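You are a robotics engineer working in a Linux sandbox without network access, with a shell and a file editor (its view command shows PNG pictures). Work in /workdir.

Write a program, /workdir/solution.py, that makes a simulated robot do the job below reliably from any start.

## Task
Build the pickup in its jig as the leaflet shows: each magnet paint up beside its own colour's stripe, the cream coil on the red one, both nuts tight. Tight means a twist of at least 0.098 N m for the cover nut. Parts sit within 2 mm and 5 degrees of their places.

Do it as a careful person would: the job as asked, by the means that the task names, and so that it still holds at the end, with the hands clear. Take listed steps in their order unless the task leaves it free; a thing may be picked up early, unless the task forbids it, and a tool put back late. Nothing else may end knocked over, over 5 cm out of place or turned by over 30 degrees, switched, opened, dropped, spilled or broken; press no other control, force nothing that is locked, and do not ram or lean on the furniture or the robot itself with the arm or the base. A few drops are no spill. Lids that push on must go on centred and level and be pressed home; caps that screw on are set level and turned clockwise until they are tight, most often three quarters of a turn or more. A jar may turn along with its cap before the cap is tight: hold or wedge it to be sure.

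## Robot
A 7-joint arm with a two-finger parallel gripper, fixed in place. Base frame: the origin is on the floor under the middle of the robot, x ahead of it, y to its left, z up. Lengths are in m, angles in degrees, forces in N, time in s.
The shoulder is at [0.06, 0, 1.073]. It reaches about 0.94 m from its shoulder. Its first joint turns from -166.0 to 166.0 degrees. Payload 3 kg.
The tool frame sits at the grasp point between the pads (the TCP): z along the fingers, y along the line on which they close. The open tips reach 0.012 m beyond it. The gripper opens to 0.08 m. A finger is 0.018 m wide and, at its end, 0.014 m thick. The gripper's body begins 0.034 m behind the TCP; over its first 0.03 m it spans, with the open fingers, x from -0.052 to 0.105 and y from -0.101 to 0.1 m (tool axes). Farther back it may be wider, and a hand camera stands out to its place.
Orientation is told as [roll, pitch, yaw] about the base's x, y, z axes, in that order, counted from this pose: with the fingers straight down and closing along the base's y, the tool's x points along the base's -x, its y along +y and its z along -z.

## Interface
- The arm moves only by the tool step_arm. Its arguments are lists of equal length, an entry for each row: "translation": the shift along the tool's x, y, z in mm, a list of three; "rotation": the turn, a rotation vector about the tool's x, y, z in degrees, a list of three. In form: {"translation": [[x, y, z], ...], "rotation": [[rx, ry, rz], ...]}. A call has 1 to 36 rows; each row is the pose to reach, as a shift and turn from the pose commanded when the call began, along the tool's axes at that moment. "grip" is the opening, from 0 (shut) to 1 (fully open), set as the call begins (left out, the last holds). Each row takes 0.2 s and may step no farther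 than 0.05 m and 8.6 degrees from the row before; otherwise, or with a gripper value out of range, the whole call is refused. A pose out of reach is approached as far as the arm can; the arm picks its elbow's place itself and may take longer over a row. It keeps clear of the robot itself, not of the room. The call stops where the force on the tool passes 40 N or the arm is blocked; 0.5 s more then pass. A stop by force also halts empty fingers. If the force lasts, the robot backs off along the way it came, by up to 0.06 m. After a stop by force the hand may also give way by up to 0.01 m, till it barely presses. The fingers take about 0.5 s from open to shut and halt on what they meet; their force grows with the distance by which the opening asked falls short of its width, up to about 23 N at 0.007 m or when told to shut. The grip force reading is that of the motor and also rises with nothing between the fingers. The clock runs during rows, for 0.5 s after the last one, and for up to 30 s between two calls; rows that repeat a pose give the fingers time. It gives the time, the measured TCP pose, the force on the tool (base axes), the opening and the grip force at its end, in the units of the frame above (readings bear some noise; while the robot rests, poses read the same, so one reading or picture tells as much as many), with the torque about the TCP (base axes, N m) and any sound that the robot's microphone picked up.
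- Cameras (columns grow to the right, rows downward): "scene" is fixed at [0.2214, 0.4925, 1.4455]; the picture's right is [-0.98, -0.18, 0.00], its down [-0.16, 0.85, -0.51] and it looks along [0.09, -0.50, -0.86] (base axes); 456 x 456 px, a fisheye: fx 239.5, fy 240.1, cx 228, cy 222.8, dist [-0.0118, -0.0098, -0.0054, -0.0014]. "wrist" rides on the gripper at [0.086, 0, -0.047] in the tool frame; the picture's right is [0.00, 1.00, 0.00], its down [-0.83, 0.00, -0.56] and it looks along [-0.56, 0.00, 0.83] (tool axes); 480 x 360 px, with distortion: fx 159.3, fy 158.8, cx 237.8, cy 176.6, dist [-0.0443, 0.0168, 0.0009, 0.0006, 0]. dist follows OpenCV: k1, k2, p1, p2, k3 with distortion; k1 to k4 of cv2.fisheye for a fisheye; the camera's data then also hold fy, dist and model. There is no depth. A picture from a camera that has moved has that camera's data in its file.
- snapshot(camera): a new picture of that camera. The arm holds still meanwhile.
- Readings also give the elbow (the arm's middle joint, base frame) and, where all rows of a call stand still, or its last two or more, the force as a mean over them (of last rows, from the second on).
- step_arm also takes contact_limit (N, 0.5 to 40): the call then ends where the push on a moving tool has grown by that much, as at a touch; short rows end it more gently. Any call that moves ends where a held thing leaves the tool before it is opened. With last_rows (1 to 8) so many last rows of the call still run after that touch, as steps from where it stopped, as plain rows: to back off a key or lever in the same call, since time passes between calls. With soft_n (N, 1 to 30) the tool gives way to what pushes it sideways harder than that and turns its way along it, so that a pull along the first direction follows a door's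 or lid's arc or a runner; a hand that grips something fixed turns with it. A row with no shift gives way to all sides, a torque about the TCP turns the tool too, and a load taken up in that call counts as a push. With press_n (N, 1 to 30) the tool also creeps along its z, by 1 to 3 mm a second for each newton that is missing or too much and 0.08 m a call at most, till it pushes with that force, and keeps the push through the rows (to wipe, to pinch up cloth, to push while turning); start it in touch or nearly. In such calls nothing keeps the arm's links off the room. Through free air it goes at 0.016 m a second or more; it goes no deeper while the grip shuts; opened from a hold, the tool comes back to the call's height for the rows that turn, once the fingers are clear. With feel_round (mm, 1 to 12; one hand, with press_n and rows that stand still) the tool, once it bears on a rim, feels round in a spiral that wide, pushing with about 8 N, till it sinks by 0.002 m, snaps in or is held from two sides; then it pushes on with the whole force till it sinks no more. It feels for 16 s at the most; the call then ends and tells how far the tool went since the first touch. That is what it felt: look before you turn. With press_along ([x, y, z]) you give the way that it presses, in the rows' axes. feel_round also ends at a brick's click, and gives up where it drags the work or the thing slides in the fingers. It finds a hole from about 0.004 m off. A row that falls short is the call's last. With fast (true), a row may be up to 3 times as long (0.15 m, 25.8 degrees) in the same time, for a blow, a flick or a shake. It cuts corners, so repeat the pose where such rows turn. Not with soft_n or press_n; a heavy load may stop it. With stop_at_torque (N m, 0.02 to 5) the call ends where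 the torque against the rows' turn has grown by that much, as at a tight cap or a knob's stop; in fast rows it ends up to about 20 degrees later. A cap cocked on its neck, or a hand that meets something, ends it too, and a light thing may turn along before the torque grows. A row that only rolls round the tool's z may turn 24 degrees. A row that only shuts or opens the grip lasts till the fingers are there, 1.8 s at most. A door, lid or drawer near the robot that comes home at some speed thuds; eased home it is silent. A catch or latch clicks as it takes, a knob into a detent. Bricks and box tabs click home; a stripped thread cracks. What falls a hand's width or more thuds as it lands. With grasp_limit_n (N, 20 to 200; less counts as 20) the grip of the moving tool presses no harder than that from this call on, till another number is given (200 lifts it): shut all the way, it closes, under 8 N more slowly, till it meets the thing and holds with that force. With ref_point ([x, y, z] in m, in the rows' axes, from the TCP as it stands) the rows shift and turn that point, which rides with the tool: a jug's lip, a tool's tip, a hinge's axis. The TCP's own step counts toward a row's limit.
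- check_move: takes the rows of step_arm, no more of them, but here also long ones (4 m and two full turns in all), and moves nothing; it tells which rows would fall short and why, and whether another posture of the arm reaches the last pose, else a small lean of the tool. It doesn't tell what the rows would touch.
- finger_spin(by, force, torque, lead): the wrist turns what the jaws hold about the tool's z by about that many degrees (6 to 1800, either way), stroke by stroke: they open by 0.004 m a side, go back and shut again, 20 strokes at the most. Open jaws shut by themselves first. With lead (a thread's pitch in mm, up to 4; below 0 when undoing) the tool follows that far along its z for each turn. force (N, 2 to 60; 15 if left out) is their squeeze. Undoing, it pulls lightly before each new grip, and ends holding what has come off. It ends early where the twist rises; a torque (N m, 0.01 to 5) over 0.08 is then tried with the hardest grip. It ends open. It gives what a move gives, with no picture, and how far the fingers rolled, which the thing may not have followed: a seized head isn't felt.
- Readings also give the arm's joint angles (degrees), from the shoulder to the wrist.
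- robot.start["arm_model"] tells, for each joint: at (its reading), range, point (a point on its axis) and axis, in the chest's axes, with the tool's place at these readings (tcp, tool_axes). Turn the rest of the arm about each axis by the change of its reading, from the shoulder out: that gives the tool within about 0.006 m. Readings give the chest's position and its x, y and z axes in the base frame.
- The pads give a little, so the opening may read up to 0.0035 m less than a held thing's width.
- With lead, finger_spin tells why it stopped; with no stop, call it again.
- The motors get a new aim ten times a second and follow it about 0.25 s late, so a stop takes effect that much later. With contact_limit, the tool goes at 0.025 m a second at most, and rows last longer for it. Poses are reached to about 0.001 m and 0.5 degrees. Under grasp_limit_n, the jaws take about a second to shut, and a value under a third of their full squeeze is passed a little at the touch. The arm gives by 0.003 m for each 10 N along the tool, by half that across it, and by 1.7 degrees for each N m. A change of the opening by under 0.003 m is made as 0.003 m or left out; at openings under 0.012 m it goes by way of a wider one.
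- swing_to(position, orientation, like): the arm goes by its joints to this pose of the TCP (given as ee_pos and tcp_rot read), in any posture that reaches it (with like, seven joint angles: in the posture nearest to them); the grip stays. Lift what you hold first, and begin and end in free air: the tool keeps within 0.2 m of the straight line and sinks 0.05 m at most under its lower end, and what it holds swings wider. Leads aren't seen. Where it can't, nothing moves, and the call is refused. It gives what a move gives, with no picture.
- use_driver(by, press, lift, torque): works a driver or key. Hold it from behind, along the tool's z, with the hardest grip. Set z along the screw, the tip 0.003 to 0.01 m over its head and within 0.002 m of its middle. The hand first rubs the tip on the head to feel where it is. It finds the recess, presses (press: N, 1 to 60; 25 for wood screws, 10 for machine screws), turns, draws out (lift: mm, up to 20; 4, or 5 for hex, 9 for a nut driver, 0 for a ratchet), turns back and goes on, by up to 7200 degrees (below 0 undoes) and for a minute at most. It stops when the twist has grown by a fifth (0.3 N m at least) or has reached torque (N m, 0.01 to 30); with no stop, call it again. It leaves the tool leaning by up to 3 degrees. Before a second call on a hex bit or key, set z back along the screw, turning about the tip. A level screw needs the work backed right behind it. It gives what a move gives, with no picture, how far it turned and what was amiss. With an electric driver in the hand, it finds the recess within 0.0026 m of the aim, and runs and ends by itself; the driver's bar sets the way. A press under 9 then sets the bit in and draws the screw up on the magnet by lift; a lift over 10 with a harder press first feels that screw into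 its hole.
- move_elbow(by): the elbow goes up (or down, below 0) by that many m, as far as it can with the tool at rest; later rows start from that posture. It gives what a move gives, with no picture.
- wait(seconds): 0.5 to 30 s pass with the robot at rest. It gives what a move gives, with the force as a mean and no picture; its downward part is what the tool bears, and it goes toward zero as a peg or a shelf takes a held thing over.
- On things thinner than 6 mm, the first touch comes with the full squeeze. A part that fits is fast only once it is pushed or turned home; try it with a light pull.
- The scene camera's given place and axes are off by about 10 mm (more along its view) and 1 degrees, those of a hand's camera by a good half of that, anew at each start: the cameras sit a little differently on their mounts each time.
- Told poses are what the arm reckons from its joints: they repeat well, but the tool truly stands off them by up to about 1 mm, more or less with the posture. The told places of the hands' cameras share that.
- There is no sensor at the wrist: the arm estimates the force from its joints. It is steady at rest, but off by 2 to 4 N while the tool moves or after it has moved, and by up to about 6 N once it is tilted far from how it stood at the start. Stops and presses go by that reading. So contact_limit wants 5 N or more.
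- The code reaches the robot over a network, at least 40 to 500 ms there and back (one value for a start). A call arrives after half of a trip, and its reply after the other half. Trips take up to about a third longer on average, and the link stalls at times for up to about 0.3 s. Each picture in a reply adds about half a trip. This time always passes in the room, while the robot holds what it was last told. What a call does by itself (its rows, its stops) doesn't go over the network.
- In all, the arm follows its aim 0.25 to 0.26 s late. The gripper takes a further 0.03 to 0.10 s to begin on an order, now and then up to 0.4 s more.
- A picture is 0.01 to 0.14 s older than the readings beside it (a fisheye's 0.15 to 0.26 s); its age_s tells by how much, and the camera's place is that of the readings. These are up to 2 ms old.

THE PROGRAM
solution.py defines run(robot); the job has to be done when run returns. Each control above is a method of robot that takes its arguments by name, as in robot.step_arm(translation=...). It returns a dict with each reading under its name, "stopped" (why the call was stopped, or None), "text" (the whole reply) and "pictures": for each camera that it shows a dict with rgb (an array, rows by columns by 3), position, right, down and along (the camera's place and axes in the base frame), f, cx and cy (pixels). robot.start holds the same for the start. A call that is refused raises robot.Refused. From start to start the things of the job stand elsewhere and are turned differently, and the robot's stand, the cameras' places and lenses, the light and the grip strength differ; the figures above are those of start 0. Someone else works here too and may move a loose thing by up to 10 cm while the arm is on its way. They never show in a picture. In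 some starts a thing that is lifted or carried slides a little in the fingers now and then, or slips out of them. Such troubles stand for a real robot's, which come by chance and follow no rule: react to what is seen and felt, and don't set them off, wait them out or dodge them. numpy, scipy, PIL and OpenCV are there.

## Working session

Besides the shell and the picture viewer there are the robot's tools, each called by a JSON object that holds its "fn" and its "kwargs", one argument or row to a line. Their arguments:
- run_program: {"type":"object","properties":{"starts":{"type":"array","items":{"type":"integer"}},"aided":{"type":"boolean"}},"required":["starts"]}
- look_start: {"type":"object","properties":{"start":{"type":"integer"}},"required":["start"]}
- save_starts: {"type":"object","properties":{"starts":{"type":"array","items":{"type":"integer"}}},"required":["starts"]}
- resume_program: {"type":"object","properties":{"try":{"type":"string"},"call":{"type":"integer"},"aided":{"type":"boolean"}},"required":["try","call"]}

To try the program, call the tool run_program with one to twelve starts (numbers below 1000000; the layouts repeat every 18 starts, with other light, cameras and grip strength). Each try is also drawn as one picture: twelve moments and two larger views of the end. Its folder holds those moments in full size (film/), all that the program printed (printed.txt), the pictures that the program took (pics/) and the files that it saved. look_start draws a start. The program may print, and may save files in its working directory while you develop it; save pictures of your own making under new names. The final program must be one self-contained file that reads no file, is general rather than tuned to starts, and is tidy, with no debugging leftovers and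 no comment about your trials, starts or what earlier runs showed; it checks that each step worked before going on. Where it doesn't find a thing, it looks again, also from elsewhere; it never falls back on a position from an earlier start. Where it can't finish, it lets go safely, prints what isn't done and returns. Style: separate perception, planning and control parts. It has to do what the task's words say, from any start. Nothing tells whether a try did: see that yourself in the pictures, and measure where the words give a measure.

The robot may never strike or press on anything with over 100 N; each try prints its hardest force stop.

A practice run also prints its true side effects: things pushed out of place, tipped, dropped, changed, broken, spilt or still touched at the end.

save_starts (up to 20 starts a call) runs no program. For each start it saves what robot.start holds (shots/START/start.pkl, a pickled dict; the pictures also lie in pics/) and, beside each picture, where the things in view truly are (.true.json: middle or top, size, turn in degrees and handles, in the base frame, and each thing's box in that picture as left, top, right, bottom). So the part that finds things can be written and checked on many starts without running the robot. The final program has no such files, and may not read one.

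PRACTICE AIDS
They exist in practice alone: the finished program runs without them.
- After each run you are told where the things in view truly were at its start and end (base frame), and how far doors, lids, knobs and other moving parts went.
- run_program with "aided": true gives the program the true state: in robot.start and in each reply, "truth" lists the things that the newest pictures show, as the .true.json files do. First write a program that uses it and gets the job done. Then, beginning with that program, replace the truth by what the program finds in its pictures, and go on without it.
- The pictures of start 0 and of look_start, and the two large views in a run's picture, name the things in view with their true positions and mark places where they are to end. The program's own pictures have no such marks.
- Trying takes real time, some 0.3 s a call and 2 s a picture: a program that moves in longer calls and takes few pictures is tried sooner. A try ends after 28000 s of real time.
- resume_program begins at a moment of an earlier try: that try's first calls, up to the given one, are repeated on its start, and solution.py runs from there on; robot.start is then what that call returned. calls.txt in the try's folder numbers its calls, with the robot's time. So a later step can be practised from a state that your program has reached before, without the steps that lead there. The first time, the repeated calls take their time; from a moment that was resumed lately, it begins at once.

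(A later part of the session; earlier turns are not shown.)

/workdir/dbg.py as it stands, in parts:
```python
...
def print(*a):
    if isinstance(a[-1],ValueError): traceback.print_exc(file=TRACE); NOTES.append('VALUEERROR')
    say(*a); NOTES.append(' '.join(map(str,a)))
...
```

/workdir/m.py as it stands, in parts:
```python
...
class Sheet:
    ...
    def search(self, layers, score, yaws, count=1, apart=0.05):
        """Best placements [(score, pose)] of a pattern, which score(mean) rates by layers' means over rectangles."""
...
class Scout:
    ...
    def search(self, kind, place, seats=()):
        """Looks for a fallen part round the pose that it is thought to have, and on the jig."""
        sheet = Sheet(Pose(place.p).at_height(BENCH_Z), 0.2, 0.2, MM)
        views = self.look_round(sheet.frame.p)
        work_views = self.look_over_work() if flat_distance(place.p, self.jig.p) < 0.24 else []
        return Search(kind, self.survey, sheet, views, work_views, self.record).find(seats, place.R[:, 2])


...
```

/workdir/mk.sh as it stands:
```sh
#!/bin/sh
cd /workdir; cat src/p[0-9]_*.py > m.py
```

```bash
cd /workdir; sh mk.sh; cat src/p1_camera.py src/p2_view.py src/p3_edges.py
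```

```text
"""Builds the five-string pickup in its jig, following the leaflet.

The file has four parts: geometry of the work, perception, planning and control.
Lengths are in metres and angles in degrees, in the robot's base frame unless stated.
"""
from contextlib import suppress
from copy import copy
from dataclasses import dataclass, field, replace
from functools import cache, cached_property, lru_cache
from itertools import product

import cv2
import numpy as np
from scipy import ndimage
from scipy.optimize import least_squares
from scipy.spatial import KDTree
from scipy.spatial.transform import Rotation

MM = 0.001
UP = np.array([0.0, 0.0, 1.0])
BENCH_Z = 0.74
SHOULDER = np.array([0.06, 0.0, 1.073])

# The hand: nominal camera mount (columns: right, down, along) and fingers, in the tool frame.
CAMERA_AT = np.array([0.086, 0.0, -0.047])
CAMERA_AXES = Rotation.from_euler("y", -34.15, degrees=True).as_matrix() @ np.array(
    [[0.0, -1.0, 0.0], [1.0, 0.0, 0.0], [0.0, 0.0, 1.0]])
FINGERS_DOWN = np.diag([-1.0, 1.0, -1.0])
TIP = 12.3 * MM
TOUCH = 0.7 * MM    # shut fingertips meet a thing this much before TIP says
FULL_GAP = 0.08


def turn(axis, degrees):
    return Rotation.from_euler(axis, degrees, degrees=True).as_matrix()


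def wrap(angle, period=360.0):
    return (angle + period / 2) % period - period / 2


def heading(yaw):
    return np.array([np.cos(np.radians(yaw)), np.sin(np.radians(yaw)), 0.0])


def bearing(vector):
    return float(np.degrees(np.arctan2(vector[1], vector[0])))


def flat_distance(a, b):
    return float(np.hypot(a[0] - b[0], a[1] - b[1]))


@dataclass(frozen=True)
class Pose:
    """A rigid placement: origin p and axes R."""
    p: np.ndarray
    R: np.ndarray = field(default_factory=lambda: np.eye(3))

    @staticmethod
    def level(p, yaw=0.0):
        return Pose(np.array(p, float), turn("z", yaw))

    @staticmethod
    def tool(p, yaw, lean=0.0):
        """Fingers down, the camera looking along yaw; a positive lean raises the camera's side."""
        return Pose(np.array(p, float), turn("z", yaw) @ FINGERS_DOWN @ turn("y", lean))

    def __matmul__(self, other):
        return Pose(self.p + self.R @ other.p, self.R @ other.R)

    def inverse(self):
        return Pose(-self.R.T @ self.p, self.R.T)

    def at(self, points):
        return np.asarray(points, float) @ self.R.T + self.p

    def local(self, points):
        return (np.asarray(points, float) - self.p) @ self.R

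    def shifted(self, by):
        return Pose(self.p + by, self.R)

    def lifted(self, by):
        return self.shifted(by * UP)

    def at_height(self, z):
        return self.lifted(z - self.p[2])

    def towards(self, other, share):
        """The pose that lies this share of the way to another."""
        swing = Rotation.from_matrix(self.R.T @ other.R).as_rotvec()
        return Pose(self.p + share * (other.p - self.p), self.R @ Rotation.from_rotvec(share * swing).as_matrix())

    def angle_to(self, other):
        return float(np.degrees(Rotation.from_matrix(self.R.T @ other.R).magnitude()))

    @property
    def yaw(self):
        """Heading of the frame, read from its y axis, so that it suits parts and the tool alike."""
        return wrap(bearing(self.R[:, 1]) - 90.0)

    @property
    def tilt(self):
        return float(np.degrees(np.arccos(min(1.0, abs(self.R[2, 2])))))


# ======================================================================================
# Perception: pictures
# ======================================================================================

@dataclass(frozen=True)
class Mount:
    """What is known of how the hand camera sits, beyond what its pictures' data tell."""
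    told_at: np.ndarray = field(default_factory=CAMERA_AT.copy)       # its told place in the tool's frame
    error: Pose = field(default_factory=lambda: Pose(np.zeros(3)))    # the true camera in the told one's frame
    lift: float = 0.0                                                 # the arm's true height over the told one


class View:
    """A picture with its camera and, for the hand camera, the tool's pose."""

    def __init__(self, picture, mount=Mount(), gap=FULL_GAP):
        self.lens = picture
        self.gap = gap
        self.rgb = picture["rgb"].astype(np.float32)
        left, _, right = np.linalg.svd(np.array([picture[k] for k in ("right", "down", "along")], float).T)
        self.told = Pose(np.array(picture["position"], float), left @ right)
        self.remount(mount)

    def remount(self, mount):
        told = self.told.lifted(mount.lift)
        self.tool = told @ Pose(mount.told_at, CAMERA_AXES).inverse()
        self.camera = told @ mount.error

    def project(self, points):
        q = self.camera.local(points)
        depth = np.maximum(q[..., 2], 1e-4)
        x, y = q[..., 0] / depth, q[..., 1] / depth
        r2 = x * x + y * y
        if self.lens["model"] == "fisheye":
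            theta = np.arctan(np.sqrt(r2))
            bent = theta * (1 + sum(k * theta ** (2 * i + 2) for i, k in enumerate(self.lens["dist"])))
            x, y = (c * bent / np.sqrt(r2 + 1e-12) for c in (x, y))
        else:
            k1, k2, p1, p2, k3 = self.lens["dist"]
            radial = 1 + r2 * (k1 + r2 * (k2 + r2 * k3))
            x, y = (x * radial + 2 * p1 * x * y + p2 * (r2 + 2 * x * x),
                    y * radial + p1 * (r2 + 2 * y * y) + 2 * p2 * x * y)
        pixels = np.stack([self.lens["f"] * x + self.lens["cx"], self.lens["fy"] * y + self.lens["cy"]], -1)
        return np.clip(pixels, -5000, 5000)

    def sample(self, pixels):
        pixels = pixels.astype(np.float32)
        return cv2.remap(self.rgb, pixels[..., 0], pixels[..., 1], cv2.INTER_CUBIC, borderMode=cv2.BORDER_REPLICATE)

    @cached_property
    def bench_tint(self):
        """Tint of the bare bench, which is the bluer part of what lies before the camera."""
        middle = Pose.level(self.camera.p + 0.1 * self.camera.R[:, 2]).at_height(BENCH_Z)
        colours, seen = Sheet(middle, 0.25, 0.25, 5 * MM).lay(self)
        tints = tint_of(colours)[seen]
        warmth = tints[:, 1] - tints[:, 2]
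        return np.median(tints[warmth <= np.quantile(warmth, 0.3)], 0).astype(np.float32)

    def sees(self, points, margin=4):
        """Which points are in the picture and not behind the hand."""
        pixels = self.project(points)
        height, width = self.rgb.shape[:2]
        seen = ((pixels > margin) & (pixels < (width - 1 - margin, height - 1 - margin))).all(-1)
        if self.lens["model"] == "fisheye":
            return seen & (np.hypot(pixels[..., 0] - width / 2, pixels[..., 1] - height / 2) < 0.55 * width)
        eye = self.tool.local(self.camera.p)
        ray = self.tool.local(points) - eye
        ray = np.where(np.abs(ray) < 1e-9, 1e-9, ray)
        half = self.gap / 2
        hand = [((-0.04, -0.11, -0.08), (0.024, 0.11, -0.031))]
        for side in (-1, 1):
            hand += [((-0.011, side * (half - 0.002), -0.012), (0.011, side * (half + 0.016), TIP + 0.002)),
                     ((-0.013, side * (half - 0.001), -0.04), (0.013, side * (half + 0.028), -0.006))]
        for one, other in hand:
            a, b = (np.array(one) - eye) / ray, (np.array(other) - eye) / ray
            enter, leave = np.minimum(a, b).max(-1), np.maximum(a, b).min(-1)
            seen &= ~((enter < leave) & (enter > 0) & (enter < 1))
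        return seen


def nearest_views(views, point, count):
    """Of the views that show a point, the nearest ones."""
    return sorted((view for view in views if view.sees(point)),
                  key=lambda view: np.linalg.norm(view.camera.p - point))[:count]


def tint_of(rgb):
    """Log brightness, redness and blueness; exposure and colour cast only add constants to these."""
    red, green, blue = np.moveaxis(np.log(np.maximum(rgb, 0) + 8.0), -1, 0)
    return np.stack([(red + green + blue) / 3, red - green, blue - green], -1)


def ramp(value, low, high):
    return np.clip((value - low) / (high - low), 0.0, 1.0).astype(np.float32)


class Sheet:
    """A level grid in the plane of `frame`, on which pictures are laid out as if seen from above."""

    def __init__(self, frame, half_x, half_y, cell):
        self.frame, self.cell = frame, cell
        self.x, self.y = (np.arange(-count, count + 1) * cell
                          for count in (2 * round(half_x / cell / 2), 2 * round(half_y / cell / 2)))
        x, y = np.meshgrid(self.x, self.y)
        self.points = frame.at(np.stack([x, y, np.zeros_like(x)], -1))

    def lay(self, view, z=None):
        """The picture's colours at height z, and where it shows anything."""
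        knots = self.points[::4, ::4] + (0 if z is None else z - self.frame.p[2]) * UP
        coarse = np.dstack([view.project(knots), view.sees(knots)]).astype(np.float32)
        fine = cv2.warpAffine(coarse, 4 * np.eye(2, 3), (len(self.x), len(self.y)))
        return view.sample(fine[..., :2]), fine[..., 2] > 0.6

    def index(self, points):
        """Column and row (fractional) of points."""
        local = self.frame.local(points)
        return np.stack([(local[..., 0] - self.x[0]) / self.cell, (local[..., 1] - self.y[0]) / self.cell], -1)

    def cells(self, index):
        """The nearest cells to such columns and rows, for looking up a layer."""
        return tuple(np.clip(index[..., k] + 0.5, 0, len(ticks) - 1).astype(int)
                     for k, ticks in ((1, self.y), (0, self.x)))

    def search(self, layers, score, yaws, count=1, apart=0.05):
        """Best placements [(score, pose)] of a pattern, which score(mean) rates by layers' means over rectangles."""
        shape = self.points.shape[:2]
        size = int(np.hypot(*shape)) + 1
        centre = np.array(shape[::-1]) / 2 - 0.5
        best, best_yaw = np.full(shape, -np.inf, np.float32), np.zeros(shape, np.float32)
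        for yaw in yaws:
            spin = cv2.getRotationMatrix2D(tuple(centre), float(yaw), 1.0)
            spin[:, 2] += size / 2 - centre
            turned = {}

            def mean(layer, x, y, length, width):
                if layer not in turned:
                    turned[layer] = cv2.warpAffine(layers[layer].astype(np.float32), spin, (size, size))
                box = tuple(2 * int(side * MM / self.cell / 2) + 1 for side in (length, width))
                shift = (-round(y * MM / self.cell), -round(x * MM / self.cell))
                return np.roll(cv2.blur(turned[layer], box), shift, (0, 1))

            rated = cv2.warpAffine(score(mean).astype(np.float32), spin, shape[::-1],
                                   flags=cv2.INTER_LINEAR | cv2.WARP_INVERSE_MAP)
            best_yaw[rated > best] = yaw
            best = np.maximum(best, rated)
        return [(value, Pose.level(self.points[spot], self.frame.yaw + best_yaw[spot]))
                for value, spot in self.peaks(best, count, apart)]

    def covered(self, pose, length, width):
        """The cells under a rectangle (mm) centred on the pose."""
        corners = np.array([(-1, -1, 0), (1, -1, 0), (1, 1, 0), (-1, 1, 0)]) * (length, width, 0) * MM / 2
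        cells = np.zeros(self.points.shape[:2], np.uint8)
        outline = np.round(16 * self.index(Pose.level(pose.p, pose.yaw).at(corners))).astype(np.int32)
        return cv2.fillConvexPoly(cells, outline, 1, shift=4) > 0

    def blank(self):
        return np.zeros(self.points.shape[:2], bool)

    def shrunk(self, cells, radius):
        return cv2.erode(cells.astype(np.uint8), self.disc(radius)) > 0

    def opened(self, cells, radius):
        """The cells without their parts that are too narrow for a disc."""
        return cv2.morphologyEx(cells.astype(np.uint8), cv2.MORPH_OPEN, self.disc(radius)) > 0

    def disc(self, radius):
        cells = 2 * round(radius / self.cell) + 1
        return cv2.getStructuringElement(cv2.MORPH_ELLIPSE, (cells, cells))

    def peaks(self, rated, count, apart):
        rated, found = rated.copy(), []
        for _ in range(count):
            spot = np.unravel_index(np.argmax(rated), rated.shape)
            found.append((float(rated[spot]), spot))
            cv2.circle(rated, (int(spot[1]), int(spot[0])), round(apart / self.cell), -1e9, -1)
        return found


# ======================================================================================
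# Perception: fitting outlines to pictures
# ======================================================================================

@dataclass
class Edges:
    """Points on a thing's edges, with the way each runs and how the tint on its left differs from its right."""
    points: np.ndarray
    along: np.ndarray
    contrast: np.ndarray

    def __add__(self, other):
        return Edges(*(np.vstack(pair) for pair in zip(vars(self).values(), vars(other).values())))

    def only(self, keep):
        return Edges(*(column[keep] for column in vars(self).values()))

    def turned_from(self, eye):
        """Which points of a counter-clockwise rim lie on the side that faces away from `eye`."""
        return (np.cross(self.along, UP) * (self.points - eye)).sum(1) > 0

    def far_side(self, eye):
        return self.only(self.turned_from(eye))

    def near_side(self, eye):
        return self.only(~self.turned_from(eye))


BRIGHTER, DARKER = np.array([1.0, 0.0, 0.0]), np.array([-1.0, 0.0, 0.0])
REDDER, BLUER = np.array([0.0, 1.0, 0.0]), np.array([0.0, -0.7, 0.7])
WARMER, YELLOWER = -BLUER, np.array([0.0, 0.0, -1.0])
EITHER = np.zeros(3)


def stroke(corners, contrast, spacing=2.5, inset=1.2):
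    """Edges along a chain of corners given in mm."""
    points, along = [], []
    for a, b in zip(np.array(corners[:-1], float), np.array(corners[1:], float)):
        length = np.linalg.norm(b - a)
        for s in np.linspace(inset, length - inset, max(2, round(length / spacing))):
            points.append((a + (b - a) * s / length) * MM)
            along.append((b - a) / length)
    return Edges(np.array(points), np.array(along), np.tile(contrast, (len(points), 1)))


def oblong(x, y, z, length, width, contrast):
    corners = [(x + i * length / 2, y + j * width / 2, z) for i, j in ((-1, -1), (1, -1), (1, 1), (-1, 1), (-1, -1))]
    return joined([stroke(corners[k:k + 2], contrast, spacing=min(3.0, (length, width)[k % 2] / 8)) for k in range(4)])


def ring(x, y, z, radius, contrast, count=24, arc=(0, 360)):
    angle = np.radians(np.linspace(*arc, count, endpoint=False) + (arc[1] - arc[0]) / count / 2)
    points = np.c_[x + radius * np.cos(angle), y + radius * np.sin(angle), np.full(count, z)] * MM
    return Edges(points, np.c_[-np.sin(angle), np.cos(angle), 0 * angle], np.tile(contrast, (count, 1)))


def flanks(x, y, low, high, radius, eye, contrast):
    """The two sides of an upright cylinder, as seen from `eye`."""
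    towards = eye / MM - (x, y, 0)
    spread = np.degrees(np.arccos(radius / max(np.hypot(*towards[:2]), radius)))
    right, left = (np.array([x, y, 0]) + radius * heading(bearing(towards) + way * spread) for way in (1, -1))
    return (stroke([right + low * UP, right + high * UP], contrast, spacing=1.5)
            + stroke([left + high * UP, left + low * UP], contrast, spacing=1.5))


def joined(edges):
    return sum(edges[1:], edges[0])


@dataclass
class Trace:
    """Where a picture shows a thing's edges: for each model point the pixel, the normal and a weight."""
    view: View
    points: np.ndarray
    pixels: np.ndarray
    normals: np.ndarray
    weights: np.ndarray

    def misfit(self, pose):
        return ((self.view.project(pose.at(self.points)) - self.pixels) * self.normals).sum(1)


def trace_edges(view, edges, pose, reach):
    """Looks across each projected edge, `reach` pixels either way, for the step of the right kind."""
    edges = edges.only(view.sees(pose.at(edges.points)))
    if not len(edges.points):
        return Trace(view, edges.points, np.zeros((0, 2)), np.zeros((0, 2)), np.zeros(0))
    pixels = view.project(pose.at(edges.points))
    tangent = view.project(pose.at(edges.points + 1e-4 * edges.along)) - pixels
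    tangent /= np.linalg.norm(tangent, axis=1, keepdims=True) + 1e-12
    normals = np.c_[tangent[:, 1], -tangent[:, 0]]
    steps = np.arange(-round(4 * reach) - 8, round(4 * reach) + 9) / 4
    across = pixels[:, None] + steps[:, None] * normals[:, None]
    profile = sum(view.sample(across + k * tangent[:, None]) for k in (-1, 0, 1)) / 3
    profile = ndimage.gaussian_filter1d(profile, 2.4, axis=1)
    slope = np.linalg.norm(np.gradient(profile, 0.25, axis=1), axis=2)
    change = (np.gradient(tint_of(profile), axis=1) * edges.contrast[:, None]).sum(2)
    crest = (slope >= np.roll(slope, 1, 1)) & (slope > np.roll(slope, -1, 1)) & (change >= 0) & (np.abs(steps) <= reach)
    merit = np.where(crest, slope * np.exp(-0.5 * (steps / reach) ** 2), 0.0)
    row, best = np.arange(len(pixels)), np.clip(merit.argmax(1), 1, len(steps) - 2)
    before, peak, after = (slope[row, best + k] for k in (-1, 0, 1))
    offset = steps[best] + np.clip((before - after) / np.minimum(before - 2 * peak + after, -1e-6), -2, 2) / 8
    return Trace(view, edges.points, pixels + offset[:, None] * normals, normals,
                 np.where(merit.max(1) > 0, peak / (peak + 4.0), 0.0))


def nudged(pose, change):
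    """The pose shifted (mm) and turned (degrees) along its own axes."""
    return pose @ Pose(np.array(change[:3]) * MM, Rotation.from_rotvec(change[3:], degrees=True).as_matrix())


def fit_pose(views, outline, pose, freedom, reaches=(3.0, 2.0, 1.5)):
    """Fits `outline(eye)` to the views, with such doubt on each axis; gives the pose and the share of edges met."""
    free = np.flatnonzero(freedom)
    doubt = np.array(freedom, float)[free]

    def posed(values):
        change = np.zeros(6)
        change[free] = values
        return nudged(pose, change)

    def traces(values, reach):
        now = posed(values)
        return [trace_edges(view, outline(now.local(view.camera.p)), now, reach) for view in views]

    values = np.zeros(len(free))
    for reach in reaches:
        found = traces(values, reach)

        def residuals(values):
            misfits = np.concatenate([trace.misfit(posed(values)) * trace.weights for trace in found])
            tempered = np.sign(misfits) * reach / 4 * np.sqrt(np.log1p((4 * misfits / reach) ** 2))
            return np.r_[tempered, 0.5 * values / doubt]

        values = least_squares(residuals, values, max_nfev=25).x
    return posed(values), share_met(views, outline, posed(values))


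def share_met(views, outline, pose):
    """The share of the outline's points at which the views show an edge."""
    traces = [trace_edges(view, outline(pose.local(view.camera.p)), pose, 2.5) for view in views]
    met = np.concatenate([(np.abs(trace.misfit(pose)) < 0.8) & (trace.weights > 0.25) for trace in traces])
    return float(met.sum() / max(len(met), 12))
```

```bash
cd /workdir; cat src/p4_jig.py src/p5_parts.py
```

```text
# ======================================================================================
# Perception: the jig, and the hand camera's true mount
# ======================================================================================

JIG_Z = BENCH_Z + 12 * MM
JIG_STRIPES = oblong(0, -43, 0, 120, 10, REDDER) + oblong(0, 43, 0, 120, 10, BLUER)
# A pale plate with a red and a blue stripe: what shows more in one box (x, y, length, width) than in another.
JIG_CUES = ([("red", (0, -43, 116, 7), box) for box in ((0, 0, 130, 44), (-80, -43, 20, 7), (80, -43, 20, 7))]
            + [("blue", (0, 43, 116, 7), (0, 0, 130, 44)), ("light", (0, 0, 130, 44), (0, 43, 116, 7))]
            + [("light", (0, 12 * side, 130, 22), (0, 62 * side, 170, 10)) for side in (-1, 1)]
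            + [("light", (82 * side, 0, 12, 88), (105 * side, 0, 10, 88)) for side in (-1, 1)])


def bench_frame(jig):
    """The jig's frame on the bench top, turned so that y points away from the robot."""
    return Pose.level(jig.p, jig.yaw + 180 * (jig.R[:, 1] @ (jig.p - SHOULDER) < 0)).at_height(BENCH_Z)


def spot_jig(view, sheet=None, yaws=range(0, 360, 5)):
    """Likely places [(score, pose)] of the jig, on a sheet or else anywhere within reach."""
    sheet = sheet or Sheet(Pose(SHOULDER).at_height(JIG_Z), 0.9, 0.9, 4.5 * MM)
    colours, seen = sheet.lay(view)
    light, red, blue = np.moveaxis(tint_of(colours), -1, 0) * seen

    def score(mean):
        mean, doubts = cache(mean), []
        for layer, *boxes in JIG_CUES:
            shown = [mean("seen", *box) for box in boxes]
            more, less = (mean(layer, *box) / np.maximum(share, 0.2) for box, share in zip(boxes, shown))
            known = ramp(np.minimum(*shown), 0.2, 0.5)
            doubts.append(known * (1 - np.tanh((more - less) / 0.5)) ** 2 + 0.6 * (1 - known))
        return 1 - np.sqrt(np.mean(doubts, 0))

    return sheet.search(dict(light=light, red=red, blue=blue - red, seen=seen), score, yaws, count=3, apart=0.1)


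def anchored(view, jig):
    """The view, moved to where the jig's stripes show that it was taken."""
    seen, met = fit_pose([view], lambda eye: JIG_STRIPES, jig, (1, 1, 0.7, 0.25, 0.25, 0.25), (5, 3, 2))
    correction, moved = jig @ seen.inverse(), copy(view)
    moved.camera, moved.tool = correction @ view.camera, correction @ view.tool
    return moved if met > 0.6 and np.linalg.norm(moved.tool.p - view.tool.p) < 2.5 * MM else view


def stripes_in(view, pose, freedom):
    """The jig's pose at which the view shows its stripes, near the given one, and the share of their edges met."""
    return fit_pose([view], lambda eye: JIG_STRIPES, pose, freedom, (7, 5, 3, 2))


def told_place(views, readings):
    """The camera's told place in the tool's frame, from the tool's readings; these may be off by a level shift."""
    terms = np.vstack([np.c_[view.tool.R, np.eye(3)] for view in views] + [[0, 0, 0, 0, 0, 3]])
    offsets = np.concatenate([view.told.p - reading for view, reading in zip(views, readings)] + [[0]])
    return np.linalg.lstsq(terms, offsets, rcond=None)[0][:3]


def calibrate(views, readings, jig):
    """The mount and jig pose that explain the views best, and how many of these bear them out."""
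    told_at = told_place(views, readings)

    def unpack(values):
        return (Mount(told_at, nudged(Pose(np.zeros(3)), values[:6]), values[6] * MM),
                nudged(jig.at_height(JIG_Z), np.r_[values[7:9], 0, 0, 0, values[9]]))

    def misfits(values, traces):
        mount, pose = unpack(values)
        for view in views:
            view.remount(mount)
        return np.concatenate([trace.misfit(pose) * trace.weights for trace in traces] + [[1.5 * values[6]]])

    values = np.zeros(10)
    for spread in (12 * MM, 0, 0):
        traces, pose = [], unpack(values)[1]
        misfits(values, traces)
        for view in views:
            starts = [spot_jig(view, Sheet(pose.lifted(by), 0.14, 0.1, 1.5 * MM), range(-4, 5, 2))[0][1]
                      for by in (-spread, 0, spread)] if spread else [pose]
            fits = [stripes_in(view, start, (10, 10, 10, 1, 1, 5)) for start in starts]
            seen, met = max(fits, key=lambda fit: fit[1])
            if met > 0.6:
                traces.append(trace_edges(view, JIG_STRIPES, seen, 1.5))
        for tolerance in (2.0, 0.4):
            values = least_squares(misfits, values, args=(traces,), loss="soft_l1", f_scale=tolerance).x
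    misfits(values, traces)
    mount, pose = unpack(values)
    return mount, pose, sum(np.median(np.abs(trace.misfit(pose))) < 0.7 for trace in traces)


# ======================================================================================
# Perception: what the parts look like (mm, from the middle of each part's underside)
# ======================================================================================

STUD_XS = (-61.0, 61.0)
ROW_Y = 12.8
HOLE_XS = (-36, -18, 0, 18, 36)


def studs_outline(eye):
    return joined([flanks(x, 0, 10, 23.1, 4.4, eye, YELLOWER) + ring(x, 0, 23.1, 4.4, YELLOWER).far_side(eye)
                   for x in STUD_XS])


def baseplate_outline(eye):
    rim = oblong(0, 0, 14.2, 100.6, 52.6, EITHER).far_side(eye)
    foot = oblong(0, 0, 0, 100.6, 52.6, EITHER).near_side(eye)
    return (rim.only((np.abs(rim.points[:, 0]) > 17 * MM) & (np.abs(rim.points[:, 1]) > 9 * MM))
            + foot.only(np.abs(foot.points[:, 1]) > 9 * MM) + studs_outline(eye))


def magnet_outline(paint):
    return lambda eye: oblong(0, 0, 6.1, 94.0, 19.4, paint)


def coil_outline(shade):
    def outline(eye):
        top = oblong(0, 0, 14.2, 95.3, 22.4, shade)
        top = top.only((np.abs(top.points[:, 0]) < 37 * MM) | (np.abs(top.points[:, 1]) < 3 * MM))
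        holes = [ring(x, 0, 14.2, 4.95, DARKER) for x in HOLE_XS]
        return joined([top if shade is BRIGHTER else top.far_side(eye)] + holes)
    return outline


def cover_outline(eye):
    sides = oblong(0, 0, 16.6, 105.1, 57.6, DARKER).far_side(eye) + oblong(0, 0, 0, 105.1, 57.6, DARKER).near_side(eye)
    holes = [ring(x, y, 16.6, 5.57, DARKER, 16) for x in HOLE_XS for y in (-ROW_Y, ROW_Y)]
    holes += [ring(x, 0, 16.6, 2.6, EITHER, 12) for x in STUD_XS]
    return joined([sides.only(np.abs(sides.points[:, 1]) > 17 * MM)] + holes)


def nut_outline(eye):
    return ring(0, 0, 11, 7.5, BRIGHTER + YELLOWER, 32) + ring(0, 0, 11, 2.2, DARKER, 12)


def tumbled_nut_outline(eye):
    """From the nut's middle, whichever way up it is."""
    face = np.copysign(5.5, eye[2])
    return (ring(0, 0, face, 7.5, EITHER) + ring(0, 0, face, 2.2, DARKER, 12)
            + ring(0, 0, -face, 7.5, EITHER).near_side(eye) + flanks(0, 0, -5.5, 5.5, 7.5, eye, YELLOWER))


def lying_pole_outline(eye):
    return oblong(0, 0, 7.5, 20, 7.2, WARMER)


def rest_outline(eye):
    return oblong(0, 0, 5, 120, 96, WARMER).far_side(eye) + oblong(0, 0, 0, 120, 96, WARMER).near_side(eye)


def holder_outline(eye):
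    return joined([ring(k * 33, y, 16, 5.3, DARKER, 12) for k in range(-2, 3) for y in (-18, 18)])


def bar(material, length, width):
    """Pattern of a bar: terms (weight, material, x, y, length, width)."""
    return [(1, material, 0, 0, length - 3, width - 3)] + [
        term for side in (-1, 1) for term in ((-0.3, material, 0, side * (width / 2 + 5), length, 4),
                                              (-0.2, material, side * (length / 2 + 5), 0, 4, width))]


def spot(material, diameter):
    """Pattern of a disc."""
    return [(1.45, material, 0, 0, 0.7 * diameter, 0.7 * diameter), (-1.5, material, 0, 0, 2 * diameter, 2 * diameter)]


@dataclass(frozen=True, eq=False)
class Kind:
    name: str
    size: tuple
    outline: object = None
    pattern: list = ()
    face: float = 15     # the height at which the pattern shows
    blocks: list = ()    # (x, y, length, width, top), where the plain box of `size` is too coarse
    body: tuple = ()     # its size without its ears

    @property
    def round(self):
        return self.size[0] == self.size[1]

    @property
    def small(self):
        return self.size[0] <= 20

    @property
    def part(self):
        """The kind of part that it is, however it lies."""
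        return POLE if self is LYING_POLE else self

    @property
    def solid(self):
        return self.blocks or [(0, 0, *self.size)]

    @cached_property
    def tops(self):
        """Points (m) spread over the upper faces."""
        points = np.array([(x + along, y + across, top) for x, y, length, width, top in self.solid
                           for along in np.linspace(-length / 2, length / 2, int(length / 3) + 2)
                           for across in np.linspace(-width / 2, width / 2, int(width / 3) + 2)])
        if self.round:
            points[:, :2] /= np.maximum(2 * np.linalg.norm(points[:, :2], axis=1, keepdims=True) / self.size[0], 1)
        return points * MM

    @property
    def half(self):
        """Half the size of the body, in m."""
        return np.array(self.body or self.size) * MM / 2

    @cache
    def skin(self, grown=0.0):
        """Points all over the body, from its middle, and their outward normals, as long as their areas (mm2)."""
        half = self.half / MM + grown
        spacing = max(2.0, np.sqrt(8 * half @ np.roll(half, 1) / 450))
        points, normals = [], []
        for axis, side in product(range(3), (-1, 1)):
            ticks = [np.arange(1 - count, count, 2) / count for count in np.ceil(2 * half / spacing)]
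            ticks[axis] = [side]
            face = np.array(list(product(*ticks))) * half
            outward, area = np.tile(side * np.eye(3)[axis], (len(face), 1)), 4 * half.prod() / half[axis] / len(face)
            radius = np.linalg.norm(face[:, :2], axis=1, keepdims=True)
            if self.round and axis < 2:
                outward, area = face * (1, 1, 0) / radius, area * np.pi / 4
                face = face * UP + half[0] * outward
            keep = (radius[:, 0] < half[0]) | (axis < 2) | (not self.round)
            points.append(face[keep] * MM)
            normals.append(outward[keep] * area)
        return np.vstack(points), np.vstack(normals)


def mirrored(*blocks):
    """The blocks with their mirror images in both axes."""
    return sorted({(i * x, j * y, *size) for x, y, *size in blocks for i in (-1, 1) for j in (-1, 1)})


BASEPLATE = Kind("baseplate", (136, 52.6, 36), baseplate_outline,
                 bar("pale", 101, 53) + [(0.4, "brass", x, 0, 10, 10) for x in STUD_XS], 8,
                 mirrored((0, 0, 101, 53, 2), (59.5, 0, 17, 16, 2), (33.6, 25.5, 33.6, 1.8, 14.2),
                          (33.6, 0, 33.6, 1.8, 14.2), (49.5, 0, 1.8, 53, 14.2), (61, 0, 9, 9, 23.1), (61, 0, 4, 4, 36)),
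                 body=(101, 53, 14.2))
RED_MAGNET = Kind("red magnet", (96, 22, 6), magnet_outline(REDDER), bar("red", 94, 20), 6)
BLUE_MAGNET = Kind("blue magnet", (96, 22, 6), magnet_outline(BLUER), bar("blue", 94, 20), 6)
MAGNETS = (RED_MAGNET, BLUE_MAGNET)
CREAM_COIL = Kind("cream coil", (96, 22.4, 14), coil_outline(BRIGHTER),
                  bar("pale", 96, 23) + [(-0.1, "pale", x, 0, 5, 5) for x in HOLE_XS] + [(0.3, "pale", 0, 0, 90, 20)])
BLACK_COIL = Kind("black coil", (96, 22.4, 14), coil_outline(DARKER), bar("dark", 96, 23))
COILS = (CREAM_COIL, BLACK_COIL)
COVER = Kind("cover", (142, 57.6, 16.6), cover_outline, [(1, "dark", 0, 0, 101, 54)] + [
    (weight, "dark", side * x, side * y, length, width) for side in (-1, 1)
    for weight, x, y, length, width in ((-0.3, 0, 35, 105, 4), (0.1, 62, 0, 12, 12))], 15,
             [(0, 0, 106, 58, 16.6), (0, 0, 142, 26, 16.6)], body=(105, 57.6, 16.6))
REST = Kind("magnet rest", (120, 96, 14), rest_outline, bar("wood or paint", 120, 96), 8,
            mirrored((0, 0, 120, 96, 5), (29, 0, 8, 96, 14)))
HOLDER = Kind("pole holder", (170, 76, 16), holder_outline, bar("wood", 170, 76))
JIG = Kind("jig", (186, 100, 12), blocks=mirrored((0, 0, 186, 100, 12), (37, 29.8, 22, 5, 17), (71, 0, 5, 24, 17)))
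NUT = Kind("nut", (15, 15, 11), nut_outline, spot("brass", 15), 11)
POLE = Kind("pole piece", (9.5, 9.5, 20), face=20)
LYING_POLE = Kind("lying pole piece", (20, 9.5, 9.5), lying_pole_outline, bar("steel", 20, 9), 8)


@dataclass(eq=False)
class Thing:
    kind: Kind
    pose: Pose
    belief: float = 1.0

    @property
    def top(self):
        return self.pose.p[2] + self.kind.size[2] * MM

    def matches(self, other):
        return self.kind is other.kind and np.linalg.norm(self.pose.p - other.pose.p) < 5 * MM

    def plan(self, sheet, margin=0.0):
        """The cells under each of its blocks, with the height of the block's top."""
        return [(sheet.covered(self.pose @ Pose.level([x * MM, y * MM, 0]), length + 2 * margin, width + 2 * margin),
                 self.pose.p[2] + top * MM) for x, y, length, width, top in self.kind.solid]

    def footprint(self, sheet, margin=0.0):
        return np.any([cells for cells, _ in self.plan(sheet, margin)], 0)


def footprints(things, sheet, margin=0.0):
    return np.any([sheet.blank()] + [thing.footprint(sheet, margin) for thing in things], 0)
```

```bash
cd /workdir; awk 'length>120' m.py | wc -l; python - <<'E'
import ast,re,collections
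s=open('m.py').read(); t=ast.parse(s)
defs=[]
for n in ast.walk(t):
    if isinstance(n,(ast.FunctionDef,ast.ClassDef)): defs.append(n.name)
for n in t.body:
    if isinstance(n,ast.Assign):
        for x in n.targets:
            for y in ast.walk(x):
                if isinstance(y,ast.Name): defs.append(y.id)
    if isinstance(n,(ast.Import,ast.ImportFrom)):
        for a in n.names: defs.append((a.asname or a.name).split('.')[0])
for d in sorted(set(defs)):
    if len(re.findall(r'\b'+re.escape(d)+r'\b',s))<2: print('unused',d)
print([l for l in s.split('\n') if re.search(r'open\(|pickle|truth|print\(|trial|debug|TODO',l)])
E
wc m.py
```

```text
0
unused __add__
unused __matmul__
['    def footprint(self, sheet, margin=0.0):', '    return np.any([sheet.blank()] + [thing.footprint(sheet, margin) for thing in things], 0)', '            allowed = base.footprint(sheet, 2.0) & ~footprints([t for t in self.things if t is not base], sheet)', '                print("Setback:", trouble)', '        print("Not done: " + ", ".join(undone) if undone else "The pickup is built.")']
  2421  14376 120540 m.py
```

```bash
cd /workdir; sh mk.sh; cp m.py solution.py; cp m.py m_v11.py; md5sum solution.py
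```

```text
24082f792b8a5c526b5cee5bdbfda2b4  solution.py
```

{"fn": "run_program", "kwargs": {
  "starts": [1106,1107,1108,1109,1110,1111]
}}

```text
start 1106: the program ran to its end; ended at 1637 s after 727 calls; force stops 0; side effects: none; picture: runs/066_start1106/film.png
truly, at the start (base frame, m): baseplate middle [0.437, 0.238, 0.758], turned 173.0 degrees; red magnet middle [0.461, 0.519, 0.757], turned -26.0 degrees; cream coil middle [0.584, 0.106, 0.747], turned -14.0 degrees; blue magnet middle [0.485, 0.568, 0.757], turned -26.0 degrees; black coil middle [0.666, 0.121, 0.747], turned 129.0 degrees; pole piece middle [0.589, 0.422, 0.75], turned 7.0 degrees; pole piece middle [0.528, 0.165, 0.75], turned -19.0 degrees; pole piece middle [0.407, 0.467, 0.75], turned 87.0 degrees; pole piece middle [0.373, 0.487, 0.75], turned -3.0 degrees; pole piece middle [0.376, 0.31, 0.75], turned -17.0 degrees; pole piece middle [0.56, 0.245, 0.75], turned 39.0 degrees; pickup cover middle [0.728, 0.189, 0.748], turned -40.0 degrees; cover nut middle [0.691, 0.326, 0.745], turned -17.0 degrees; cover nut middle [0.636, 0.384, 0.745], turned 146.0 degrees; pole holder middle [0.359, 0.416, 0.748], turned -45.0 degrees; magnet rest middle [0.473, 0.543, 0.747], turned -26.0 degrees
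truly, at the end (base frame, m): baseplate middle [0.564, 0.331, 0.77], turned -45.0 degrees; pickup cover middle [0.565, 0.331, 0.769], turned 135.0 degrees; cover nut middle [0.607, 0.288, 0.783], turned 20.0 degrees; cover nut middle [0.521, 0.374, 0.783], turned 47.0 degrees; pickup leaflet middle [0.7, 0.623, 0.873], turned -46.0 degrees; magnet rest middle [0.473, 0.543, 0.747], turned -26.0 degrees; pole holder middle [0.359, 0.416, 0.748], turned -45.0 degrees; burnt valve middle [0.799, 0.068, 0.786], turned -45.0 degrees; valve holder middle [0.799, 0.068, 0.75], turned -41.0 degrees
The pickup is built.

start 1107: the program ran to its end; ended at 1670 s after 944 calls; force stops 0; side effects: none; picture: runs/066_start1107/film.png
truly, at the start (base frame, m): baseplate middle [0.288, 0.398, 0.758], turned 167.0 degrees; red magnet middle [0.289, 0.754, 0.757], turned -44.0 degrees; cream coil middle [0.414, 0.336, 0.747], turned 79.0 degrees; blue magnet middle [0.326, 0.793, 0.757], turned -44.0 degrees; black coil middle [0.495, 0.405, 0.747], turned -45.0 degrees; pole piece middle [0.236, 0.709, 0.75], turned 122.0 degrees; pole piece middle [0.138, 0.823, 0.75], turned -127.0 degrees; pole piece middle [0.209, 0.743, 0.75], turned 14.0 degrees; pole piece middle [0.273, 0.583, 0.75], turned 24.0 degrees; pole piece middle [0.137, 0.561, 0.75], turned -46.0 degrees; pole piece middle [0.075, 0.66, 0.75], turned -111.0 degrees; pickup cover middle [0.538, 0.541, 0.748], turned -121.0 degrees; pole holder middle [0.183, 0.663, 0.748], turned -45.0 degrees; magnet rest middle [0.307, 0.774, 0.747], turned -44.0 degrees
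truly, at the end (base frame, m): pickup cover middle [0.388, 0.579, 0.769], turned -45.0 degrees; cover nut middle [0.344, 0.621, 0.783], turned -119.0 degrees; cover nut middle [0.431, 0.536, 0.783], turned 95.0 degrees; pickup leaflet middle [0.604, 0.797, 0.873], turned -40.0 degrees; magnet rest middle [0.307, 0.774, 0.747], turned -44.0 degrees; pole holder middle [0.183, 0.663, 0.748], turned -45.0 degrees; burnt valve middle [0.622, 0.315, 0.786], turned -45.0 degrees; valve holder middle [0.622, 0.315, 0.75], turned -41.0 degrees
Setback: the pole piece isn't felt in its seat
The pickup is built.

start 1108: the program ran to its end; ended at 1990 s after 1090 calls; force stops 0; side effects: none; picture: runs/066_start1108/film.png
truly, at the start (base frame, m): baseplate middle [0.424, 0.319, 0.758], turned -12.0 degrees; red magnet middle [0.665, 0.491, 0.757], turned -74.0 degrees; cream coil middle [0.426, 0.212, 0.747], turned 145.0 degrees; blue magnet middle [0.717, 0.506, 0.757], turned -74.0 degrees; black coil middle [0.555, 0.051, 0.747], turned -95.0 degrees; pole piece middle [0.634, 0.276, 0.762], turned -16.0 degrees; pole piece middle [0.395, 0.446, 0.75], turned -67.0 degrees; pole piece middle [0.531, 0.642, 0.75], turned 153.0 degrees; pole piece middle [0.663, 0.261, 0.75], turned -49.0 degrees; pole piece middle [0.447, 0.459, 0.745], turned -85.0 degrees; pole piece middle [0.521, 0.278, 0.75], turned 17.0 degrees; pole piece middle [0.514, 0.391, 0.75], turned 134.0 degrees; pole piece middle [0.521, 0.313, 0.75], turned 52.0 degrees; pickup cover middle [0.642, 0.116, 0.748], turned 91.0 degrees; cover nut middle [0.715, 0.107, 0.745], turned -22.0 degrees; cover nut middle [0.752, -0.002, 0.745], turned -115.0 degrees
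truly, at the end (base frame, m): baseplate middle [0.583, 0.285, 0.77], turned -90.0 degrees; pickup cover middle [0.583, 0.285, 0.769], turned 90.0 degrees; cover nut middle [0.583, 0.224, 0.783], turned 1.0 degrees; cover nut middle [0.583, 0.346, 0.783], turned -51.0 degrees; pickup leaflet middle [0.902, 0.295, 0.873], turned -98.0 degrees; magnet rest middle [0.691, 0.499, 0.747], turned -74.0 degrees; burnt valve middle [0.563, -0.067, 0.786], turned -90.0 degrees; pole holder middle [0.508, 0.522, 0.748], turned -91.0 degrees; valve holder middle [0.563, -0.067, 0.75], turned -86.0 degrees
Setback: the arm fell short of its aim
Setback: the pole piece has slipped from the fingers
Setback: the lying pole piece has slipped from the fingers
The pickup is built.

start 1109: the program ran to its end; ended at 1685 s after 842 calls; force stops 0; side effects: none; picture: runs/066_start1109/film.png
truly, at the start (base frame, m): baseplate middle [0.396, 0.343, 0.758], turned -55.0 degrees; red magnet middle [0.371, 0.642, 0.757], turned -44.0 degrees; cream coil middle [0.487, 0.256, 0.747], turned 54.0 degrees; blue magnet middle [0.409, 0.682, 0.757], turned -44.0 degrees; black coil middle [0.624, 0.211, 0.747], turned -50.0 degrees; pole piece middle [0.185, 0.676, 0.75], turned 53.0 degrees; pole piece middle [0.292, 0.746, 0.75], turned 144.0 degrees; pole piece middle [0.308, 0.773, 0.75], turned 85.0 degrees; pole piece middle [0.165, 0.53, 0.75], turned 44.0 degrees; pole piece middle [0.41, 0.775, 0.75], turned -126.0 degrees; pole piece middle [0.338, 0.584, 0.75], turned 86.0 degrees; pole piece middle [0.492, 0.37, 0.75], turned -125.0 degrees; pole piece middle [0.341, 0.446, 0.75], turned -123.0 degrees; pickup cover middle [0.631, 0.332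, 0.748], turned -50.0 degrees; cover nut middle [0.628, 0.553, 0.745], turned -108.0 degrees; cover nut middle [0.715, 0.375, 0.745], turned 80.0 degrees
truly, at the end (base frame, m): baseplate middle [0.494, 0.473, 0.77], turned -45.0 degrees; pickup cover middle [0.494, 0.472, 0.769], turned -46.0 degrees; cover nut middle [0.451, 0.516, 0.783], turned -41.0 degrees; cover nut middle [0.537, 0.429, 0.783], turned 136.0 degrees; pickup leaflet middle [0.756, 0.639, 0.873], turned -37.0 degrees; magnet rest middle [0.39, 0.662, 0.747], turned -44.0 degrees; pole holder middle [0.289, 0.557, 0.748], turned -45.0 degrees; burnt valve middle [0.728, 0.209, 0.786], turned -45.0 degrees; valve holder middle [0.728, 0.209, 0.75], turned -41.0 degrees
The pickup is built.

start 1110: the program ran to its end; ended at 1539 s after 785 calls; force stops 1, the hardest at 40 N; side effects: none; picture: runs/066_start1110/film.png
truly, at the start (base frame, m): baseplate middle [0.249, 0.449, 0.758], turned -17.0 degrees; red magnet middle [0.184, 0.739, 0.757], turned -42.0 degrees; cream coil middle [0.365, 0.269, 0.747], turned -52.0 degrees; blue magnet middle [0.22, 0.779, 0.757], turned -42.0 degrees; black coil middle [0.411, 0.425, 0.747], turned -34.0 degrees; pole piece middle [0.172, 0.531, 0.75], turned -134.0 degrees; pole piece middle [0.291, 0.635, 0.762], turned 132.0 degrees; pole piece middle [0.066, 0.579, 0.75], turned -60.0 degrees; pole piece middle [-0.019, 0.727, 0.75], turned 35.0 degrees; pole piece middle [0.29, 0.317, 0.75], turned -155.0 degrees; pole piece middle [0.266, 0.824, 0.75], turned 78.0 degrees; pole piece middle [0.133, 0.482, 0.75], turned -72.0 degrees; pole piece middle [0.119, 0.805, 0.75], turned -171.0 degrees; pole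 piece middle [0.017, 0.605, 0.75], turned 160.0 degrees; pickup cover middle [0.577, 0.455, 0.748], turned 110.0 degrees; cover nut middle [0.601, 0.557, 0.745], turned 82.0 degrees
truly, at the end (base frame, m): pickup cover middle [0.318, 0.578, 0.769], turned 135.0 degrees; cover nut middle [0.274, 0.621, 0.783], turned -52.0 degrees; cover nut middle [0.36, 0.535, 0.783], turned 138.0 degrees; pickup leaflet middle [0.574, 0.78, 0.873], turned -48.0 degrees; magnet rest middle [0.202, 0.759, 0.747], turned -42.0 degrees; pole holder middle [0.112, 0.663, 0.748], turned -45.0 degrees; burnt valve middle [0.552, 0.315, 0.786], turned -45.0 degrees; valve holder middle [0.552, 0.315, 0.75], turned -41.0 degrees
The pickup is built.

start 1111: the program ran to its end; ended at 2216 s after 1066 calls; force stops 0; side effects: none; picture: runs/066_start1111/film.png
truly, at the start (base frame, m): baseplate middle [0.407, 0.139, 0.758], turned -35.0 degrees; red magnet middle [0.39, 0.483, 0.757], turned -59.0 degrees; cream coil middle [0.531, 0.069, 0.747], turned -99.0 degrees; blue magnet middle [0.436, 0.511, 0.757], turned -59.0 degrees; black coil middle [0.569, 0.154, 0.747], turned -59.0 degrees; pole piece middle [0.574, 0.321, 0.762], turned -92.0 degrees; pole piece middle [0.311, 0.565, 0.75], turned -86.0 degrees; pole piece middle [0.272, 0.525, 0.75], turned -170.0 degrees; pole piece middle [0.5, 0.448, 0.75], turned -122.0 degrees; pole piece middle [0.591, 0.399, 0.75], turned -142.0 degrees; pole piece middle [0.433, 0.21, 0.75], turned -147.0 degrees; pole piece middle [0.385, 0.661, 0.75], turned 143.0 degrees; pole piece middle [0.29, 0.625, 0.75], turned -143.0 degrees; pole piece middle [0.347, 0.228, 0.75], turned -25.0 degrees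; pickup cover middle [0.66, 0.224, 0.748], turned -44.0 degrees; cover nut middle [0.653, 0.331, 0.745], turned -136.0 degrees
truly, at the end (base frame, m): baseplate middle [0.493, 0.331, 0.77], turned -45.0 degrees; pickup cover middle [0.494, 0.331, 0.769], turned -45.0 degrees; cover nut middle [0.537, 0.288, 0.783], turned -97.0 degrees; cover nut middle [0.45, 0.374, 0.783], turned -141.0 degrees; pickup leaflet middle [0.766, 0.432, 0.873], turned -47.0 degrees; magnet rest middle [0.413, 0.498, 0.747], turned -59.0 degrees; pole holder middle [0.289, 0.416, 0.748], turned -45.0 degrees; burnt valve middle [0.728, 0.068, 0.786], turned -45.0 degrees; valve holder middle [0.728, 0.068, 0.75], turned -41.0 degrees
Setback: the red magnet has slipped from the fingers
Setback: the red magnet has slipped from the fingers
The pickup is built.
```

```bash
cd /workdir; ls runs/066_start1106; ls runs/066_start1106/pics | head -5; ls runs/066_start1106/pics | wc -l; tail -5 runs/066_start1106/calls.txt | cut -c1-200; cat jset.py | head -40; ls v | head; ls *.py | grep -v '^t[0-9]'
```

```text
calls.txt
film
film.png
pics
printed.txt
solution.py
000_scene.json
000_scene.png
000_wrist.json
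000_wrist.png
001_wrist.json
518
723 1629.9 s snapshot
724 1631.6 s step_arm
725 1633.5 s step_arm
726 1634.8 s step_arm
727 1637.1 s step_arm
from lg import *
import json,os
JIGS=pickle.load(open('/workdir/jigs.pkl','rb'))
def load(d,name):
    j=json.load(open(f'{d}/pics/{name}.json')); j['rgb']=np.array(Image.open(f'{d}/pics/{name}.png').convert('RGB')); return j
def starts():
    S={}
    for d in glob.glob('/workdir/runs/0*'):
        s=int(d.split('start')[1])
        if os.path.exists(d+'/pics/000_wrist.json') and os.path.exists(d+'/pics/000_scene.json') and int(os.path.basename(d)[:3]) not in (58,59,60): S.setdefault(s,d)
    for d in glob.glob('/workdir/shots/*'): S[int(os.path.basename(d))]=d
    return dict(sorted(S.items()))
def true_jig(s): j=JIGS[s%18]; return Pose.level([j[0],j[1],JIG_Z],j[2])
S0.pkl
S1.pkl
S10.pkl
S11.pkl
S13.pkl
S14.pkl
S15.pkl
S16.pkl
S17.pkl
S2.pkl
at.py
base.py
cal1.py
crop.py
data.py
dbg.py
dims.py
drop.py
e1.py
e2.py
e3.py
e4.py
e5.py
ed.py
fk.py
fs.py
geo.py
jset.py
lg.py
lib0.py
m.py
m_old.py
m_v11.py
m_v7_unaided4.py
old_p5.py
recal.py
res.py
sheet.py
solution.py
xcov.py
xcr.py
xwood.py
```

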